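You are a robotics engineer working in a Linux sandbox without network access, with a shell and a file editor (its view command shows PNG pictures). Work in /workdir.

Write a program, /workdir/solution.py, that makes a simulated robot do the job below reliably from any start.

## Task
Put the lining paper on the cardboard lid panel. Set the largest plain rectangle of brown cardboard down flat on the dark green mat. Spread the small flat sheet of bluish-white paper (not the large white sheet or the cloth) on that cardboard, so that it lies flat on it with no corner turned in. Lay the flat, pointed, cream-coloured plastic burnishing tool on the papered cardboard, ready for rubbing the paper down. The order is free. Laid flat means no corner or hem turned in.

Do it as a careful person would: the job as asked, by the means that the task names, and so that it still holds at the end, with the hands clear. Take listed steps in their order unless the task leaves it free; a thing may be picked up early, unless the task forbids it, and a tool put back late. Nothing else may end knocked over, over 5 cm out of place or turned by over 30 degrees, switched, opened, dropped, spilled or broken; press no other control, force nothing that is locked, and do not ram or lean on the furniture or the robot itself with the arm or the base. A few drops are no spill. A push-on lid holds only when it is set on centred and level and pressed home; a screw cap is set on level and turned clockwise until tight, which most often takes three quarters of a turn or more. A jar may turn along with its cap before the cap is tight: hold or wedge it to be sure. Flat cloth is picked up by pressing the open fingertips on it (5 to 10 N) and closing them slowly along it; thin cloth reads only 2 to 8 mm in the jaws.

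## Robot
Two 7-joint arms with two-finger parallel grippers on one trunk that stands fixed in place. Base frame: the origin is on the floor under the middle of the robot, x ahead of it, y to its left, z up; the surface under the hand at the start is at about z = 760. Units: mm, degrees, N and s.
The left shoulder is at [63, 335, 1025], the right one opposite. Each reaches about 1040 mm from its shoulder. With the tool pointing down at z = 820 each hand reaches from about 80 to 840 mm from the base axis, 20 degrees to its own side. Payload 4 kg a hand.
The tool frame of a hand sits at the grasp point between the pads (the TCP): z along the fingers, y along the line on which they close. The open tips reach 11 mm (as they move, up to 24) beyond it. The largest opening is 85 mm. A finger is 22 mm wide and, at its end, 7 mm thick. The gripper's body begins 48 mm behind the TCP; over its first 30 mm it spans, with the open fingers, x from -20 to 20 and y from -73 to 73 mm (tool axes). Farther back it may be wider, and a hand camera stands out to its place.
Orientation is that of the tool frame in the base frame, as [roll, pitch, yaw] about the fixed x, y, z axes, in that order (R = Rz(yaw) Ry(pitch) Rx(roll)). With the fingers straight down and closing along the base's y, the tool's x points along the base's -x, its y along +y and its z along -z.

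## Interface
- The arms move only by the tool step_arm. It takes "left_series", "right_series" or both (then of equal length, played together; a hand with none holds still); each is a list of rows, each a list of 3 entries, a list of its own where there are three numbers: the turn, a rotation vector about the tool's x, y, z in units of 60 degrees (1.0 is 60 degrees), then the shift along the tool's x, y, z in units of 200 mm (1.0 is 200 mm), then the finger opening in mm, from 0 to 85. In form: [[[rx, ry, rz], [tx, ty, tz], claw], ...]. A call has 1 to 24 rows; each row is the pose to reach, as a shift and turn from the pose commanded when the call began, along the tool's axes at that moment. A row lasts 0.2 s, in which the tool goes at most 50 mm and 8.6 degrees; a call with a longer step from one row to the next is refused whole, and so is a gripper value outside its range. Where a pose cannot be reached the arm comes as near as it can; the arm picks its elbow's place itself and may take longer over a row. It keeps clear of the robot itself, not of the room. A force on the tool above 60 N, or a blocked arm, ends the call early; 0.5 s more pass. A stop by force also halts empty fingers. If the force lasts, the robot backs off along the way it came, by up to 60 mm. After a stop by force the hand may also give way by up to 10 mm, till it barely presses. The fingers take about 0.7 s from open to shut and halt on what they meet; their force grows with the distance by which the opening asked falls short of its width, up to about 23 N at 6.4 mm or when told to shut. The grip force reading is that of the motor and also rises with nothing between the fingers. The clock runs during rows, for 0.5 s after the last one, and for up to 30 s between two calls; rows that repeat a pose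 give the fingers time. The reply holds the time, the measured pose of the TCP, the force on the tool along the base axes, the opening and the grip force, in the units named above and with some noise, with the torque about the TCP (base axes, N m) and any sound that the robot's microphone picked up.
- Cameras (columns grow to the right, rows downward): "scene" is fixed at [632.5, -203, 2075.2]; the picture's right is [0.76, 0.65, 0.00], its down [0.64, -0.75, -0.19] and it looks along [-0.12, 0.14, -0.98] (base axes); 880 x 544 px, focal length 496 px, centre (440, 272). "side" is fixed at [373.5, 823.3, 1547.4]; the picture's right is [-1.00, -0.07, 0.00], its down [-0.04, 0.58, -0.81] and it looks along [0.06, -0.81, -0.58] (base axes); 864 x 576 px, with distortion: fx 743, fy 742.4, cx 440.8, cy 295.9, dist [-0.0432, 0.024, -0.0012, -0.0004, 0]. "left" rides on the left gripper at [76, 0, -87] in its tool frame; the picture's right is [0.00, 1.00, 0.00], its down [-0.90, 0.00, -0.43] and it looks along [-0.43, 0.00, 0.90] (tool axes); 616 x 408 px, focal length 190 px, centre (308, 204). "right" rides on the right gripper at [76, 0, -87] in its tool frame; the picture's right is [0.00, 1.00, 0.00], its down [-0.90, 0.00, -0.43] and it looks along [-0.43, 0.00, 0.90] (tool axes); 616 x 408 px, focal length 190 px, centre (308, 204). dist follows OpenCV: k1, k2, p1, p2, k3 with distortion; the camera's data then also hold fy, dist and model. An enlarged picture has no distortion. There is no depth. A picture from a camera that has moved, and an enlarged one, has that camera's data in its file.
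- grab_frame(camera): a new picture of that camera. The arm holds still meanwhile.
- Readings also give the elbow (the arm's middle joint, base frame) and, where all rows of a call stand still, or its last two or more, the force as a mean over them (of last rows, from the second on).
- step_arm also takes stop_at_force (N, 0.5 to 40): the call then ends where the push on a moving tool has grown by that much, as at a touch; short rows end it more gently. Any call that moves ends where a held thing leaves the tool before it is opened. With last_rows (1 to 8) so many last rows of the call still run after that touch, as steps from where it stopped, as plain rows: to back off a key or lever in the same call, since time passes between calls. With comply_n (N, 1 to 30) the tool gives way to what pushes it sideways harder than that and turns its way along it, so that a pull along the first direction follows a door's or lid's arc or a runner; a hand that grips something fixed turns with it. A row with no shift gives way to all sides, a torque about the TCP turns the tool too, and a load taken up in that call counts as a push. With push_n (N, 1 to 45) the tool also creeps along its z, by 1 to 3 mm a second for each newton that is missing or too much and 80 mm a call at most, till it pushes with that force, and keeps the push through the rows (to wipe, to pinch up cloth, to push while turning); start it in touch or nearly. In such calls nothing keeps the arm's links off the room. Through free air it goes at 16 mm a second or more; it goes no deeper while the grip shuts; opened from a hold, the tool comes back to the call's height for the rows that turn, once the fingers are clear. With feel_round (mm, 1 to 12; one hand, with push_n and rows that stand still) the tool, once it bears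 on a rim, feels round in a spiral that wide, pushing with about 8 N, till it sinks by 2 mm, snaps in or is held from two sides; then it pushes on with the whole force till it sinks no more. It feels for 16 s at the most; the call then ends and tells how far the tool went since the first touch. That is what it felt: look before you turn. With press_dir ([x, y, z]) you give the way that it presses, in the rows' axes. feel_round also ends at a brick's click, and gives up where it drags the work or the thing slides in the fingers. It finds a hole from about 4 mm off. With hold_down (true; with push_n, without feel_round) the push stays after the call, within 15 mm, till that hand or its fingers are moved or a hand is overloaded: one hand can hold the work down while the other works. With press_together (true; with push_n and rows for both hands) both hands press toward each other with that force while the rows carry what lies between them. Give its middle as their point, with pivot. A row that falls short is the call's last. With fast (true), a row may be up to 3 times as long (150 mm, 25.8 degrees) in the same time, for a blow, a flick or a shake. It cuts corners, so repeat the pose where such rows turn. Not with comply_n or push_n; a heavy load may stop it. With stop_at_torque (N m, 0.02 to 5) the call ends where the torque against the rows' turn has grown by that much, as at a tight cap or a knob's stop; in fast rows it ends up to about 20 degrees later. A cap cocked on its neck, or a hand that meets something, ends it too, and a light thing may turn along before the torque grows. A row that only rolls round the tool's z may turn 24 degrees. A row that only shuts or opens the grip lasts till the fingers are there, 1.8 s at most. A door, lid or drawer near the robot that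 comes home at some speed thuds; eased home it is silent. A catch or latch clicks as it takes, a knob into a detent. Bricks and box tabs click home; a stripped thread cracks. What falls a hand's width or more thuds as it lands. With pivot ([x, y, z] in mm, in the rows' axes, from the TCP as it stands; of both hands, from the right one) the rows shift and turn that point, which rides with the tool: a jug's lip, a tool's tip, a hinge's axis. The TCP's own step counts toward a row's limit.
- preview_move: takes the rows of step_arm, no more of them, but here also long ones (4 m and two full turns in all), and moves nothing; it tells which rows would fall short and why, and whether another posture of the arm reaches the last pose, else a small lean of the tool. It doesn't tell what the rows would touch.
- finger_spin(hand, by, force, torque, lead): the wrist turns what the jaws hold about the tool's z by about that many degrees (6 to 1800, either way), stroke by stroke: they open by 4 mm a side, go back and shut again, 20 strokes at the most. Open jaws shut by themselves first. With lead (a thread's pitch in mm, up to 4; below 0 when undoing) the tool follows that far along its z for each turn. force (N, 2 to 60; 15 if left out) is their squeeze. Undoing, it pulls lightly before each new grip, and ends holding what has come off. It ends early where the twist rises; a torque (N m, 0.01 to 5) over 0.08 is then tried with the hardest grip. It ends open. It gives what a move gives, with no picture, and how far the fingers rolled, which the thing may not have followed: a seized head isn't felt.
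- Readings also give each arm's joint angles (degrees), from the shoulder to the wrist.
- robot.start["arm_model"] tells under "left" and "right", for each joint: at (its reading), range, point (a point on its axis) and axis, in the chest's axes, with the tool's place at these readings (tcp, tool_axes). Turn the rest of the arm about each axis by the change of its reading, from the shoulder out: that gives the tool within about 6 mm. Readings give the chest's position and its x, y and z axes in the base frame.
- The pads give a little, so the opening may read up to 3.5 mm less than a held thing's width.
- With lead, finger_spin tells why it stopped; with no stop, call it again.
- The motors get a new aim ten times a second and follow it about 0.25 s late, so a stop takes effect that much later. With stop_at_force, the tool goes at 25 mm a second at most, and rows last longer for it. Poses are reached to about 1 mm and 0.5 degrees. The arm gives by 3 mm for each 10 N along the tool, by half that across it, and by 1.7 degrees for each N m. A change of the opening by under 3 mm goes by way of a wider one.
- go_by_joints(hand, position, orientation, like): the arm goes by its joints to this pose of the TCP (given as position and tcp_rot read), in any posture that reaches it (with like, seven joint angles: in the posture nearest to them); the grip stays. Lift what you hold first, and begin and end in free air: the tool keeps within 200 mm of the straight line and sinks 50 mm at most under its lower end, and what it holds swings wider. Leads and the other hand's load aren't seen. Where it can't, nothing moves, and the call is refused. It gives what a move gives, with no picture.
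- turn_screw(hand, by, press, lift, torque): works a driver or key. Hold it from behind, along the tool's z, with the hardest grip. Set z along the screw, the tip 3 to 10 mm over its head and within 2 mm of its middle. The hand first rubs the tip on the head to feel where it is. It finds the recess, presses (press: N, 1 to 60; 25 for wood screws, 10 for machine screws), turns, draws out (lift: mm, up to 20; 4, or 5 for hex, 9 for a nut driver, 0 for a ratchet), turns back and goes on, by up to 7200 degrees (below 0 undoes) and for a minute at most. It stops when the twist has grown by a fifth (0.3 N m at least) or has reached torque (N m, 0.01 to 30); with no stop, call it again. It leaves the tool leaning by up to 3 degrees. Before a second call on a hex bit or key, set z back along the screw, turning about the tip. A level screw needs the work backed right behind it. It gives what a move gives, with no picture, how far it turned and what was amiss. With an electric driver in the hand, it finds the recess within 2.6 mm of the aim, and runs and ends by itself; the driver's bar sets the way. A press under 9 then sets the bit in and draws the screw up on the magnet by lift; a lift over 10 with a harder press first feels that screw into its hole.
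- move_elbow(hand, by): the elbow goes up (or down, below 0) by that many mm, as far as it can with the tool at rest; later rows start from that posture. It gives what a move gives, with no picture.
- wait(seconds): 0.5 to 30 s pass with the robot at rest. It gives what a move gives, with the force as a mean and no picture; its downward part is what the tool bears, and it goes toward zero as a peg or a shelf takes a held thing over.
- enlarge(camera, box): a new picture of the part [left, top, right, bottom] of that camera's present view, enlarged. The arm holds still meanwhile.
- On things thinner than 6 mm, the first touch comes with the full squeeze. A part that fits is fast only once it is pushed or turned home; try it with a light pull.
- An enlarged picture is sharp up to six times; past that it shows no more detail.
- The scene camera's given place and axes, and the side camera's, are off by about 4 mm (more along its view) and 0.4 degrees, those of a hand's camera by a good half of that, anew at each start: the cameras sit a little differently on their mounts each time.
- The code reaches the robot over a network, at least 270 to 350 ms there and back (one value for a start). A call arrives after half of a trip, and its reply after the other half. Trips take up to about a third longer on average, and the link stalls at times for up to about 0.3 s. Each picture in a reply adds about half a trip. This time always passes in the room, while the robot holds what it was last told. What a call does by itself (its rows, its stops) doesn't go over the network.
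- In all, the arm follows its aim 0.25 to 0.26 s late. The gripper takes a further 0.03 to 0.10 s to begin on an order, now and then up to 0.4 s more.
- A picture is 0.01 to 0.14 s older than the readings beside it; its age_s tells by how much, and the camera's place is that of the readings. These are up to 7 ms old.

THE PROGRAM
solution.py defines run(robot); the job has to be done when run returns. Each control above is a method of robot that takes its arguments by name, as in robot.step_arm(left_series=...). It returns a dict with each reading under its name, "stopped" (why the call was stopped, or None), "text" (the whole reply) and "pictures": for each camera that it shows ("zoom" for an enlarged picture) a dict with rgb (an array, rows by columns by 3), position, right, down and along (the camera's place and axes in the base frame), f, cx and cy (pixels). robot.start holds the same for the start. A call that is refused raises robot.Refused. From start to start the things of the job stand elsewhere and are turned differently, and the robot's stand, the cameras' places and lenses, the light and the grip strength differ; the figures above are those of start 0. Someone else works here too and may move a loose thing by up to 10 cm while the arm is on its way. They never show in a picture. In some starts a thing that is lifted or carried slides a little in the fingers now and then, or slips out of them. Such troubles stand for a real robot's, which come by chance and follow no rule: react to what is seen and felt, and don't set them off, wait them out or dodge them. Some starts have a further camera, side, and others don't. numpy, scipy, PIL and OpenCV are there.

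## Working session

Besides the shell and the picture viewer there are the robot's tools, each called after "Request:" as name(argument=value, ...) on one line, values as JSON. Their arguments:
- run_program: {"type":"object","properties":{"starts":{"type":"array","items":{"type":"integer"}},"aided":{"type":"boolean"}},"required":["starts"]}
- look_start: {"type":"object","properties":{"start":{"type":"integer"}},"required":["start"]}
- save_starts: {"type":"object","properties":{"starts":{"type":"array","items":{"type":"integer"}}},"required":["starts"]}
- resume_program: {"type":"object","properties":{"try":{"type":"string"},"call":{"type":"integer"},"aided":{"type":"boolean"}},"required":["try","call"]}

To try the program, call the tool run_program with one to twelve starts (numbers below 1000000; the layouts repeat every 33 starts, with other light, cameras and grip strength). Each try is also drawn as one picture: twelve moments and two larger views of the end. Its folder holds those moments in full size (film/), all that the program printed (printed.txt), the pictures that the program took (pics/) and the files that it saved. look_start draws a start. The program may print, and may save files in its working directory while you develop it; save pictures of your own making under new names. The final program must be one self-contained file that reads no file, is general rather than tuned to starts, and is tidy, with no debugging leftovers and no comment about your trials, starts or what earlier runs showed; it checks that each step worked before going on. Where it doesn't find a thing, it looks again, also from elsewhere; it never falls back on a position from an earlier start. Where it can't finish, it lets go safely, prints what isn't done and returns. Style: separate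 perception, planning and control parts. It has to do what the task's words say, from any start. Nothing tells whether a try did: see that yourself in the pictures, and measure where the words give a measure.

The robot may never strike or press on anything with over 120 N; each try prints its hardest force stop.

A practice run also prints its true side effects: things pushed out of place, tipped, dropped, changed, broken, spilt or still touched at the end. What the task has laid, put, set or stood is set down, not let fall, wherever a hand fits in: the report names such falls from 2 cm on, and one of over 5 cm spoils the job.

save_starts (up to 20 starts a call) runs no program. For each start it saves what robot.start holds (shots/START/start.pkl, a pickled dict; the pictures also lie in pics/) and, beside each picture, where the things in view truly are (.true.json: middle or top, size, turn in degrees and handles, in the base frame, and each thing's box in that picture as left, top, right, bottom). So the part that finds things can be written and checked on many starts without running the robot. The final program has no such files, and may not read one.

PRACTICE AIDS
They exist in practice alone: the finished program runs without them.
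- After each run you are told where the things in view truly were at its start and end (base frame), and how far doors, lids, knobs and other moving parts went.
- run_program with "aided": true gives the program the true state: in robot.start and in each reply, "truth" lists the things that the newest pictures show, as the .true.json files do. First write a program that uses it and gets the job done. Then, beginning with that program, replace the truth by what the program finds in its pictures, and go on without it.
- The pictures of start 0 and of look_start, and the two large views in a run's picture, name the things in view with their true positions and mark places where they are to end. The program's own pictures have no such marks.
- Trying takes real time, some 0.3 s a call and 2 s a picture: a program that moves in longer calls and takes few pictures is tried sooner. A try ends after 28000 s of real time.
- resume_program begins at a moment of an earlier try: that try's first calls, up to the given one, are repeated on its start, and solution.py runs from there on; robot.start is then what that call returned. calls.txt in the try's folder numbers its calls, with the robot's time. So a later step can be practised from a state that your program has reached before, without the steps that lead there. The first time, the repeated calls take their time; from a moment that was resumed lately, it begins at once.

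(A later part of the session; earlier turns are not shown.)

View /workdir/dev/m.png

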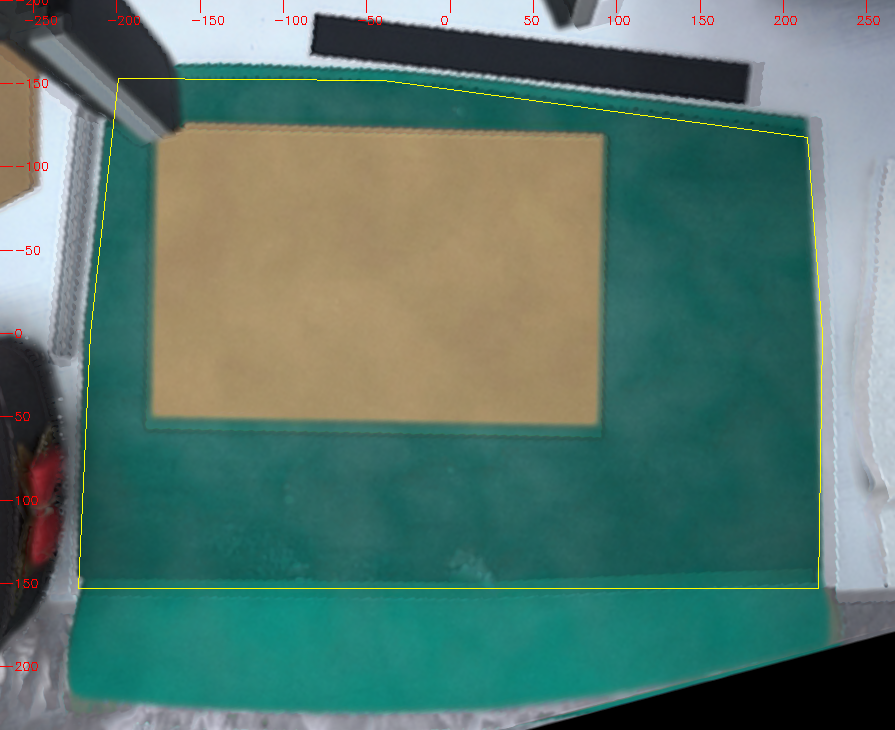

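Request:
run_program(starts=[14,26], aided=true)

```text
start 14: the program ran to its end; ended at 165 s after 179 calls; force stops 0; side effects: none; picture: runs/012_start14/film.png
truly, at the start (base frame, mm): lid panel middle [469.0, 280.0, 909.0], turned 0.0 degrees; craft mat middle [779.0, -13.0, 764.0], turned -90.0 degrees; lining paper middle [460.0, -50.0, 760.0]; lid panel top [469.0, 280.0, 911.0], turned 0.0 degrees; burnisher middle [326.0, -201.0, 764.0], turned 67.0 degrees; keepsake box lid middle [497.0, 280.0, 888.0], turned to -0.0 degrees (shut 0.0, open 110.0); keepsake box middle [501.0, 280.0, 822.0], turned -90.0 degrees; keepsake box drawer middle [483.0, 280.0, 782.0], slid to -0.0 (shut 0.0, open 95.0)
truly, at the end (base frame, mm): lid panel middle [469.0, 280.0, 909.0], turned 0.0 degrees; craft mat middle [779.0, -13.0, 764.0], turned -90.0 degrees; lining paper middle [460.0, -50.0, 760.0]; lid panel top [469.0, 280.0, 911.0], turned 0.0 degrees; burnisher middle [326.0, -201.0, 764.0], turned 67.0 degrees; keepsake box lid middle [497.0, 280.0, 888.0], turned to -0.0 degrees (shut 0.0, open 110.0); keepsake box middle [501.0, 280.0, 822.0], turned -90.0 degrees; keepsake box drawer middle [483.0, 280.0, 782.0], slid to -0.0 (shut 0.0, open 95.0)
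truly, parts that move: keepsake box lid turns from 0 (shut) to 110 (open) degrees: -0 at the start, -0 to -0 on the way, -0 at the end; keepsake box drawer slides from 0 (shut) to 95 (open) mm: -0 at the start, -0 to -0 on the way, -0 at the end
g clear: a move was refused: 85.2 is not a number from 0 to 85.
Trouble: a move was refused: 85.2 is not a number from 0 to 85.
Trouble while getting clear: a move was refused: 85.2 is not a number from 0 to 85.
Trouble: a move was refused: 85.2 is not a number from 0 to 85.
Trouble while getting clear: a move was refused: 85.2 is not a number from 0 to 85.
Trouble: a move was refused: 85.2 is not a number from 0 to 85.
Trouble while getting clear: a move was refused: 85.2 is not a number from 0 to 85.
Trouble: a move was refused: 85.2 is not a number from 0 to 85.
Trouble while getting clear: a move was refused: 85.2 is not a number from 0 to 85.
Trouble: a move was refused: 85.2 is not a number from 0 to 85.
Trouble while getting clear: a move was refused: 85.2 is not a number from 0 to 85.
Trouble: a move was refused: 85.2 is not a number from 0 to 85.
Trouble while getting clear: a move was refused: 85.2 is not a number from 0 to 85.
Trouble: a move was refused: 85.2 is not a number from 0 to 85.
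Trouble while getting clear: a move was refused: 85.2 is not a number from 0 to 85.
Trouble: a move was refused: 85.2 is not a number from 0 to 85.
Trouble while getting clear: a move was refused: 85.2 is not a number from 0 to 85.
Trouble: a move was refused: 85.2 is not a number from 0 to 85.
Trouble while getting clear: a move was refused: 85.2 is not a number from 0 to 85.
Trouble: a move was refused: 85.2 is not a number from 0 to 85.
Trouble while getting clear: a move was refused: 85.2 is not a number from 0 to 85.
Trouble: a move was refused: 85.2 is not a number from 0 to 85.
Trouble while getting clear: a move was refused: 85.2 is not a number from 0 to 85.
Trouble: a move was refused: 85.2 is not a number from 0 to 85.
Trouble while getting clear: a move was refused: 85.2 is not a number from 0 to 85.
Trouble: a move was refused: 85.2 is not a number from 0 to 85.
Trouble while getting clear: a move was refused: 85.2 is not a number from 0 to 85.
Trouble: a move was refused: 85.2 is not a number from 0 to 85.
Trouble while getting clear: a move was refused: 85.2 is not a number from 0 to 85.
Trouble: a move was refused: 85.2 is not a number from 0 to 85.
Trouble while getting clear: a move was refused: 85.2 is not a number from 0 to 85.
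Trouble while getting clear: a move was refused: 85.2 is not a number from 0 to 85.
Not done: the panel does not lie flat on the mat; the paper does not lie flat on the panel; the burnisher does not lie on the paper

start 26: the program ran to its end; ended at 162 s after 177 calls; force stops 0; side effects: none; picture: runs/012_start26/film.png
truly, at the start (base frame, mm): lid panel middle [469.0, 230.0, 909.0], turned 0.0 degrees; craft mat middle [779.0, -63.0, 764.0], turned -90.0 degrees; lining paper middle [461.0, -100.0, 760.0]; lid panel top [469.0, 230.0, 911.0], turned 0.0 degrees; burnisher middle [407.0, -178.0, 765.0], turned 179.0 degrees; keepsake box lid middle [497.0, 230.0, 888.0], turned to -0.0 degrees (shut 0.0, open 110.0); keepsake box middle [501.0, 230.0, 822.0], turned -90.0 degrees
truly, at the end (base frame, mm): lid panel middle [469.0, 230.0, 909.0], turned 0.0 degrees; craft mat middle [779.0, -63.0, 764.0], turned -90.0 degrees; lining paper middle [461.0, -100.0, 760.0]; lid panel top [469.0, 230.0, 911.0], turned 0.0 degrees; burnisher middle [407.0, -178.0, 765.0], turned 179.0 degrees; keepsake box lid middle [497.0, 230.0, 888.0], turned to -0.0 degrees (shut 0.0, open 110.0); keepsake box middle [501.0, 230.0, 822.0], turned -90.0 degrees
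truly, parts that move: keepsake box lid turns from 0 (shut) to 110 (open) degrees: -0 at the start, -0 to -0 on the way, -0 at the end
g clear: a move was refused: 85.2 is not a number from 0 to 85.
Trouble: a move was refused: 85.2 is not a number from 0 to 85.
Trouble while getting clear: a move was refused: 85.2 is not a number from 0 to 85.
Trouble: a move was refused: 85.2 is not a number from 0 to 85.
Trouble while getting clear: a move was refused: 85.2 is not a number from 0 to 85.
Trouble: a move was refused: 85.2 is not a number from 0 to 85.
Trouble while getting clear: a move was refused: 85.2 is not a number from 0 to 85.
Trouble: a move was refused: 85.2 is not a number from 0 to 85.
Trouble while getting clear: a move was refused: 85.2 is not a number from 0 to 85.
Trouble: a move was refused: 85.2 is not a number from 0 to 85.
Trouble while getting clear: a move was refused: 85.2 is not a number from 0 to 85.
Trouble: a move was refused: 85.2 is not a number from 0 to 85.
Trouble while getting clear: a move was refused: 85.2 is not a number from 0 to 85.
Trouble: a move was refused: 85.2 is not a number from 0 to 85.
Trouble while getting clear: a move was refused: 85.2 is not a number from 0 to 85.
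Trouble: a move was refused: 85.2 is not a number from 0 to 85.
Trouble while getting clear: a move was refused: 85.2 is not a number from 0 to 85.
Trouble: a move was refused: 85.2 is not a number from 0 to 85.
Trouble while getting clear: a move was refused: 85.2 is not a number from 0 to 85.
Trouble: a move was refused: 85.2 is not a number from 0 to 85.
Trouble while getting clear: a move was refused: 85.2 is not a number from 0 to 85.
Trouble: a move was refused: 85.2 is not a number from 0 to 85.
Trouble while getting clear: a move was refused: 85.2 is not a number from 0 to 85.
Trouble: a move was refused: 85.2 is not a number from 0 to 85.
Trouble while getting clear: a move was refused: 85.2 is not a number from 0 to 85.
Trouble: a move was refused: 85.2 is not a number from 0 to 85.
Trouble while getting clear: a move was refused: 85.2 is not a number from 0 to 85.
Trouble: a move was refused: 85.2 is not a number from 0 to 85.
Trouble while getting clear: a move was refused: 85.2 is not a number from 0 to 85.
Trouble: a move was refused: 85.2 is not a number from 0 to 85.
Trouble while getting clear: a move was refused: 85.2 is not a number from 0 to 85.
Trouble while getting clear: a move was refused: 85.2 is not a number from 0 to 85.
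Not done: the panel does not lie flat on the mat; the paper does not lie flat on the panel; the burnisher does not lie on the paper
```

```bash
cd /workdir; cut -c1-210 runs/012_start14/log.txt | sed 's/ F=\[[^]]*\]//; s/ el=\[[^]]*\]//' | head -150
```

```text
  4 SEE mat ['right'] sup=[0.0, 0.0] None  TRUE [779.0, -13.0, 764.0] -90.0 0 None
  5 SEE mat ['left'] sup=[] None  TRUE [779.0, -13.0, 764.0] -90.0 0 None
  6 SEE mat ['scene'] sup=[0.7, 0.46] [769.7 -19.9 762.5] yaw=90.7 tilt=0.0 err=[-9.3 -6.9 -1.5] dyaw=0.7 
  7 SEE panel ['right'] sup=[0.76] [467.1 285.6 907.4] yaw=-179.5 tilt=9.6 err=[-1.9  5.6 -1.6] dyaw=0.5 
  8 SEE paper ['right'] sup=[0.73] [459.6 -47.7 760.2] yaw=91.1 tilt=0.0 err=[-0.4  2.3  0.2] dyaw=0.0 
  9 SEE burnisher ['right'] sup=[1.0, 0.81] [ 324.5 -204.   764.5] yaw=67.0 tilt=0.0 err=[0.3 1.2 0.5] dyaw=0.0 
>> Trouble: a move was refused: 85.2 is not a number from 0 to 85.
>> Trouble while getting clear: a move was refused: 85.2 is not a number from 0 to 85.
  13 SEE mat ['right'] sup=[0.0, 0.0] None  TRUE [779.0, -13.0, 764.0] -90.0 0 None
  14 SEE mat ['left'] sup=[] None  TRUE [779.0, -13.0, 764.0] -90.0 0 None
  15 SEE mat ['scene'] sup=[0.7, 0.44] [769.6 -20.2 762.5] yaw=90.7 tilt=0.0 err=[-9.4 -7.2 -1.5] dyaw=0.7 
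  16 SEE panel ['right'] sup=[0.76] [467.1 285.6 907.3] yaw=-179.5 tilt=9.6 err=[-1.9  5.6 -1.7] dyaw=0.5 
  17 SEE paper ['right'] sup=[1.0] [459.4 -47.8 760.2] yaw=91.0 tilt=0.0 err=[-0.6  2.2  0.2] dyaw=0.0 
  18 SEE burnisher ['right'] sup=[1.0, 0.81] [ 324.5 -203.9  764.5] yaw=67.1 tilt=0.0 err=[0.3 1.3 0.5] dyaw=0.1 
>> Trouble: a move was refused: 85.2 is not a number from 0 to 85.
>> Trouble while getting clear: a move was refused: 85.2 is not a number from 0 to 85.
  22 SEE mat ['right'] sup=[0.0, 0.0] None  TRUE [779.0, -13.0, 764.0] -90.0 0 None
  23 SEE mat ['left'] sup=[] None  TRUE [779.0, -13.0, 764.0] -90.0 0 None
  24 SEE mat ['scene'] sup=[0.7, 0.45] [769.7 -20.2 762.5] yaw=90.7 tilt=0.0 err=[-9.3 -7.2 -1.5] dyaw=0.7 
  25 SEE panel ['right'] sup=[0.76] [467.1 285.6 907.3] yaw=-179.5 tilt=9.6 err=[-1.9  5.6 -1.7] dyaw=0.5 
  26 SEE paper ['right'] sup=[0.68] [459.4 -47.7 760.2] yaw=91.0 tilt=0.0 err=[-0.6  2.3  0.2] dyaw=0.0 
  27 SEE burnisher ['right'] sup=[1.0, 0.81] [ 324.5 -203.9  764.5] yaw=67.0 tilt=0.0 err=[0.3 1.2 0.5] dyaw=0.0 
>> Trouble: a move was refused: 85.2 is not a number from 0 to 85.
>> Trouble while getting clear: a move was refused: 85.2 is not a number from 0 to 85.
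  31 SEE mat ['right'] sup=[0.0, 0.0] None  TRUE [779.0, -13.0, 764.0] -90.0 0 None
  32 SEE mat ['left'] sup=[] None  TRUE [779.0, -13.0, 764.0] -90.0 0 None
  33 SEE mat ['scene'] sup=[0.69, 0.44] [769.7 -20.1 762.5] yaw=90.7 tilt=0.0 err=[-9.3 -7.1 -1.5] dyaw=0.7 
  34 SEE panel ['right'] sup=[0.76] [467.1 285.5 907.4] yaw=-179.5 tilt=9.6 err=[-1.9  5.5 -1.6] dyaw=0.5 
  35 SEE paper ['right'] sup=[1.0] [459.5 -47.9 760.2] yaw=91.0 tilt=0.0 err=[-0.5  2.1  0.2] dyaw=0.0 
  36 SEE burnisher ['right'] sup=[1.0, 0.81] [ 324.5 -203.9  764.5] yaw=67.0 tilt=0.0 err=[0.3 1.3 0.5] dyaw=0.0 
>> Trouble: a move was refused: 85.2 is not a number from 0 to 85.
>> Trouble while getting clear: a move was refused: 85.2 is not a number from 0 to 85.
  40 SEE mat ['right'] sup=[0.0, 0.0] None  TRUE [779.0, -13.0, 764.0] -90.0 0 None
  41 SEE mat ['left'] sup=[] None  TRUE [779.0, -13.0, 764.0] -90.0 0 None
  42 SEE mat ['scene'] sup=[0.7, 0.45] [769.6 -20.2 762.5] yaw=90.7 tilt=0.0 err=[-9.4 -7.2 -1.5] dyaw=0.7 
  43 SEE panel ['right'] sup=[0.76] [467.1 285.6 907.4] yaw=-179.5 tilt=9.6 err=[-1.9  5.6 -1.6] dyaw=0.5 
  44 SEE paper ['right'] sup=[1.0] [459.4 -47.8 760.2] yaw=91.1 tilt=0.0 err=[-0.6  2.2  0.2] dyaw=0.0 
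  45 SEE burnisher ['right'] sup=[1.0, 0.81] [ 324.5 -204.   764.5] yaw=67.0 tilt=0.0 err=[0.3 1.2 0.5] dyaw=0.0 
>> Trouble: a move was refused: 85.2 is not a number from 0 to 85.
>> Trouble while getting clear: a move was refused: 85.2 is not a number from 0 to 85.
  49 SEE mat ['right'] sup=[0.0, 0.0] None  TRUE [779.0, -13.0, 764.0] -90.0 0 None
  50 SEE mat ['left'] sup=[] None  TRUE [779.0, -13.0, 764.0] -90.0 0 None
  51 SEE mat ['scene'] sup=[0.69, 0.45] [769.6 -20.2 762.5] yaw=90.7 tilt=0.0 err=[-9.4 -7.2 -1.5] dyaw=0.7 
  52 SEE panel ['right'] sup=[0.76] [467.1 285.6 907.4] yaw=-179.5 tilt=9.6 err=[-1.9  5.6 -1.6] dyaw=0.5 
  53 SEE paper ['right'] sup=[1.0] [459.4 -47.8 760.2] yaw=91.0 tilt=0.0 err=[-0.6  2.2  0.2] dyaw=0.0 
  54 SEE burnisher ['right'] sup=[1.0, 0.81] [ 324.5 -203.9  764.5] yaw=67.0 tilt=0.0 err=[0.3 1.2 0.5] dyaw=0.0 
>> Trouble: a move was refused: 85.2 is not a number from 0 to 85.
>> Trouble while getting clear: a move was refused: 85.2 is not a number from 0 to 85.
  58 SEE mat ['right'] sup=[0.0, 0.0] None  TRUE [779.0, -13.0, 764.0] -90.0 0 None
  59 SEE mat ['left'] sup=[] None  TRUE [779.0, -13.0, 764.0] -90.0 0 None
  60 SEE mat ['scene'] sup=[0.71, 0.46] [769.7 -20.  762.5] yaw=90.7 tilt=0.0 err=[-9.3 -7.  -1.5] dyaw=0.7 
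  61 SEE panel ['right'] sup=[0.76] [467.1 285.6 907.3] yaw=-179.5 tilt=9.6 err=[-1.9  5.6 -1.7] dyaw=0.5 
  62 SEE paper ['right'] sup=[0.56] None  TRUE [460.0, -50.0, 760.0] None None [[520.0, -122.0, 761.0], [518.0, 24.0, 760.0], [400.0, 22.0, 760.0], [402.0, -124.0, 760.0]]
  63 SEE paper ['left'] sup=[1.0] [459.7 -51.9 760.2] yaw=91.0 tilt=0.0 err=[-0.3 -1.9  0.2] dyaw=0.0 
  64 SEE burnisher ['right'] sup=[1.0, 0.81] [ 324.5 -203.9  764.5] yaw=67.0 tilt=0.0 err=[0.3 1.3 0.5] dyaw=0.0 
>> Trouble: a move was refused: 85.2 is not a number from 0 to 85.
>> Trouble while getting clear: a move was refused: 85.2 is not a number from 0 to 85.
  68 SEE mat ['right'] sup=[0.0, 0.0] None  TRUE [779.0, -13.0, 764.0] -90.0 0 None
  69 SEE mat ['left'] sup=[] None  TRUE [779.0, -13.0, 764.0] -90.0 0 None
  70 SEE mat ['scene'] sup=[0.7, 0.45] [769.6 -19.9 762.5] yaw=90.7 tilt=0.0 err=[-9.4 -6.9 -1.5] dyaw=0.7 
  71 SEE panel ['right'] sup=[0.76] [467.1 285.5 907.4] yaw=-179.5 tilt=9.6 err=[-1.9  5.5 -1.6] dyaw=0.5 
  72 SEE paper ['right'] sup=[0.43] None  TRUE [460.0, -50.0, 760.0] None None [[520.0, -122.0, 761.0], [518.0, 24.0, 760.0], [400.0, 22.0, 760.0], [402.0, -124.0, 760.0]]
  73 SEE paper ['left'] sup=[1.0] [459.7 -51.9 760.2] yaw=91.0 tilt=0.0 err=[-0.3 -1.9  0.2] dyaw=0.0 
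  74 SEE burnisher ['right'] sup=[1.0, 0.81] [ 324.5 -203.9  764.5] yaw=67.1 tilt=0.0 err=[0.3 1.2 0.5] dyaw=0.1 
>> Trouble: a move was refused: 85.2 is not a number from 0 to 85.
>> Trouble while getting clear: a move was refused: 85.2 is not a number from 0 to 85.
  78 SEE mat ['right'] sup=[0.0, 0.0] None  TRUE [779.0, -13.0, 764.0] -90.0 0 None
  79 SEE mat ['left'] sup=[] None  TRUE [779.0, -13.0, 764.0] -90.0 0 None
  80 SEE mat ['scene'] sup=[0.69, 0.45] [769.7 -20.  762.5] yaw=90.7 tilt=0.0 err=[-9.3 -7.  -1.5] dyaw=0.7 
  81 SEE panel ['right'] sup=[0.76] [467.1 285.6 907.4] yaw=-179.5 tilt=9.6 err=[-1.9  5.6 -1.6] dyaw=0.5 
  82 SEE paper ['right'] sup=[1.0] [459.5 -47.9 760.2] yaw=91.1 tilt=0.0 err=[-0.5  2.1  0.2] dyaw=0.0 
  83 SEE burnisher ['right'] sup=[1.0, 0.81] [ 324.5 -203.9  764.5] yaw=67.1 tilt=0.0 err=[0.3 1.2 0.5] dyaw=0.1 
>> Trouble: a move was refused: 85.2 is not a number from 0 to 85.
>> Trouble while getting clear: a move was refused: 85.2 is not a number from 0 to 85.
  87 SEE mat ['right'] sup=[0.0, 0.0] None  TRUE [779.0, -13.0, 764.0] -90.0 0 None
  88 SEE mat ['left'] sup=[] None  TRUE [779.0, -13.0, 764.0] -90.0 0 None
  89 SEE mat ['scene'] sup=[0.71, 0.43] [769.6 -20.  762.5] yaw=90.7 tilt=0.0 err=[-9.4 -7.  -1.5] dyaw=0.7 
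  90 SEE panel ['right'] sup=[0.76] [467.1 285.6 907.4] yaw=-179.5 tilt=9.6 err=[-1.9  5.6 -1.6] dyaw=0.5 
  91 SEE paper ['right'] sup=[1.0] [459.6 -47.9 760.2] yaw=91.0 tilt=0.0 err=[-0.4  2.1  0.2] dyaw=0.0 
  92 SEE burnisher ['right'] sup=[1.0, 0.81] [ 324.5 -204.   764.5] yaw=67.0 tilt=0.0 err=[0.2 1.2 0.5] dyaw=0.0 
>> Trouble: a move was refused: 85.2 is not a number from 0 to 85.
>> Trouble while getting clear: a move was refused: 85.2 is not a number from 0 to 85.
  96 SEE mat ['right'] sup=[0.0, 0.0] None  TRUE [779.0, -13.0, 764.0] -90.0 0 None
  97 SEE mat ['left'] sup=[] None  TRUE [779.0, -13.0, 764.0] -90.0 0 None
  98 SEE mat ['scene'] sup=[0.69, 0.44] [769.7 -20.  762.5] yaw=90.7 tilt=0.0 err=[-9.3 -7.  -1.5] dyaw=0.7 
  99 SEE panel ['right'] sup=[0.76] [467.1 285.6 907.3] yaw=-179.5 tilt=9.6 err=[-1.9  5.6 -1.7] dyaw=0.5 
  100 SEE paper ['right'] sup=[1.0] [459.6 -47.9 760.2] yaw=91.1 tilt=0.0 err=[-0.4  2.1  0.2] dyaw=0.0 
  101 SEE burnisher ['right'] sup=[1.0, 0.81] [ 324.6 -203.9  764.5] yaw=67.1 tilt=0.0 err=[0.3 1.3 0.5] dyaw=0.1 
>> Trouble: a move was refused: 85.2 is not a number from 0 to 85.
>> Trouble while getting clear: a move was refused: 85.2 is not a number from 0 to 85.
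  105 SEE mat ['right'] sup=[0.0, 0.0] None  TRUE [779.0, -13.0, 764.0] -90.0 0 None
  106 SEE mat ['left'] sup=[] None  TRUE [779.0, -13.0, 764.0] -90.0 0 None
  107 SEE mat ['scene'] sup=[0.7, 0.45] [769.6 -20.  762.5] yaw=90.8 tilt=0.0 err=[-9.4 -7.  -1.5] dyaw=0.8 
  108 SEE panel ['right'] sup=[0.76] [467.1 285.7 907.3] yaw=-179.5 tilt=9.6 err=[-1.9  5.7 -1.7] dyaw=0.5 
  109 SEE paper ['right'] sup=[1.0] [459.5 -47.8 760.2] yaw=91.0 tilt=0.0 err=[-0.5  2.2  0.2] dyaw=0.0 
  110 SEE burnisher ['right'] sup=[1.0, 0.81] [ 324.5 -203.9  764.5] yaw=67.1 tilt=0.0 err=[0.3 1.2 0.5] dyaw=0.1 
>> Trouble: a move was refused: 85.2 is not a number from 0 to 85.
>> Trouble while getting clear: a move was refused: 85.2 is not a number from 0 to 85.
  114 SEE mat ['right'] sup=[0.0, 0.0] None  TRUE [779.0, -13.0, 764.0] -90.0 0 None
  115 SEE mat ['left'] sup=[] None  TRUE [779.0, -13.0, 764.0] -90.0 0 None
  116 SEE mat ['scene'] sup=[0.7, 0.44] [769.6 -19.9 762.5] yaw=90.7 tilt=0.0 err=[-9.4 -6.9 -1.5] dyaw=0.7 
  117 SEE panel ['right'] sup=[0.76] [467.1 285.7 907.4] yaw=-179.5 tilt=9.6 err=[-1.9  5.7 -1.6] dyaw=0.5 
  118 SEE paper ['right'] sup=[1.0] [459.4 -47.7 760.2] yaw=91.0 tilt=0.0 err=[-0.6  2.3  0.2] dyaw=0.0 
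  119 SEE burnisher ['right'] sup=[1.0, 0.81] [ 324.5 -203.9  764.5] yaw=67.1 tilt=0.0 err=[0.2 1.2 0.5] dyaw=0.1 
>> Trouble: a move was refused: 85.2 is not a number from 0 to 85.
>> Trouble while getting clear: a move was refused: 85.2 is not a number from 0 to 85.
  123 SEE mat ['right'] sup=[0.0, 0.0] None  TRUE [779.0, -13.0, 764.0] -90.0 0 None
  124 SEE mat ['left'] sup=[] None  TRUE [779.0, -13.0, 764.0] -90.0 0 None
  125 SEE mat ['scene'] sup=[0.71, 0.45] [769.5 -20.1 762.5] yaw=90.7 tilt=0.0 err=[-9.5 -7.1 -1.5] dyaw=0.7 
  126 SEE panel ['right'] sup=[0.76] [467.1 285.6 907.4] yaw=-179.5 tilt=9.7 err=[-1.9  5.6 -1.6] dyaw=0.5 
  127 SEE paper ['right'] sup=[1.0] [459.5 -47.8 760.2] yaw=91.0 tilt=0.0 err=[-0.5  2.2  0.2] dyaw=0.0 
  128 SEE burnisher ['right'] sup=[1.0, 0.81] [ 324.5 -204.   764.5] yaw=67.1 tilt=0.0 err=[0.3 1.2 0.5] dyaw=0.1 
>> Trouble: a move was refused: 85.2 is not a number from 0 to 85.
>> Trouble while getting clear: a move was refused: 85.2 is not a number from 0 to 85.
  132 SEE mat ['right'] sup=[0.0, 0.0] None  TRUE [779.0, -13.0, 764.0] -90.0 0 None
  133 SEE mat ['left'] sup=[] None  TRUE [779.0, -13.0, 764.0] -90.0 0 None
  134 SEE mat ['scene'] sup=[0.7, 0.48] [769.6 -20.  762.5] yaw=90.7 tilt=0.0 err=[-9.4 -7.  -1.5] dyaw=0.7 
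  135 SEE panel ['right'] sup=[0.76] [467.1 285.7 907.3] yaw=-179.5 tilt=9.7 err=[-1.9  5.7 -1.7] dyaw=0.5 
  136 SEE paper ['right'] sup=[1.0] [459.4 -47.8 760.2] yaw=91.1 tilt=0.0 err=[-0.6  2.2  0.2] dyaw=0.0 
  137 SEE burnisher ['right'] sup=[1.0, 0.81] [ 324.5 -203.9  764.5] yaw=67.0 tilt=0.0 err=[0.3 1.3 0.5] dyaw=0.0 
>> Trouble: a move was refused: 85.2 is not a number from 0 to 85.
>> Trouble while getting clear: a move was refused: 85.2 is not a number from 0 to 85.
  141 SEE mat ['right'] sup=[0.0, 0.0] None  TRUE [779.0, -13.0, 764.0] -90.0 0 None
  142 SEE mat ['left'] sup=[] None  TRUE [779.0, -13.0, 764.0] -90.0 0 None
  143 SEE mat ['scene'] sup=[0.69, 0.45] [769.7 -20.1 762.5] yaw=90.7 tilt=0.0 err=[-9.3 -7.1 -1.5] dyaw=0.7 
  144 SEE panel ['right'] sup=[0.76] [467.1 285.6 907.4] yaw=-179.5 tilt=9.6 err=[-1.9  5.6 -1.6] dyaw=0.5 
  145 SEE paper ['right'] sup=[1.0] [459.5 -47.8 760.2] yaw=91.0 tilt=0.0 err=[-0.5  2.2  0.2] dyaw=0.0 
  146 SEE burnisher ['right'] sup=[1.0, 0.81] [ 324.5 -203.9  764.5] yaw=67.0 tilt=0.0 err=[0.3 1.2 0.5] dyaw=0.0 
>> Trouble: a move was refused: 85.2 is not a number from 0 to 85.
>> Trouble while getting clear: a move was refused: 85.2 is not a number from 0 to 85.
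>> Trouble while getting clear: a move was refused: 85.2 is not a number from 0 to 85.
>> Not done: the panel does not lie flat on the mat; the paper does not lie flat on the panel; the burnisher does not lie on the paper
```

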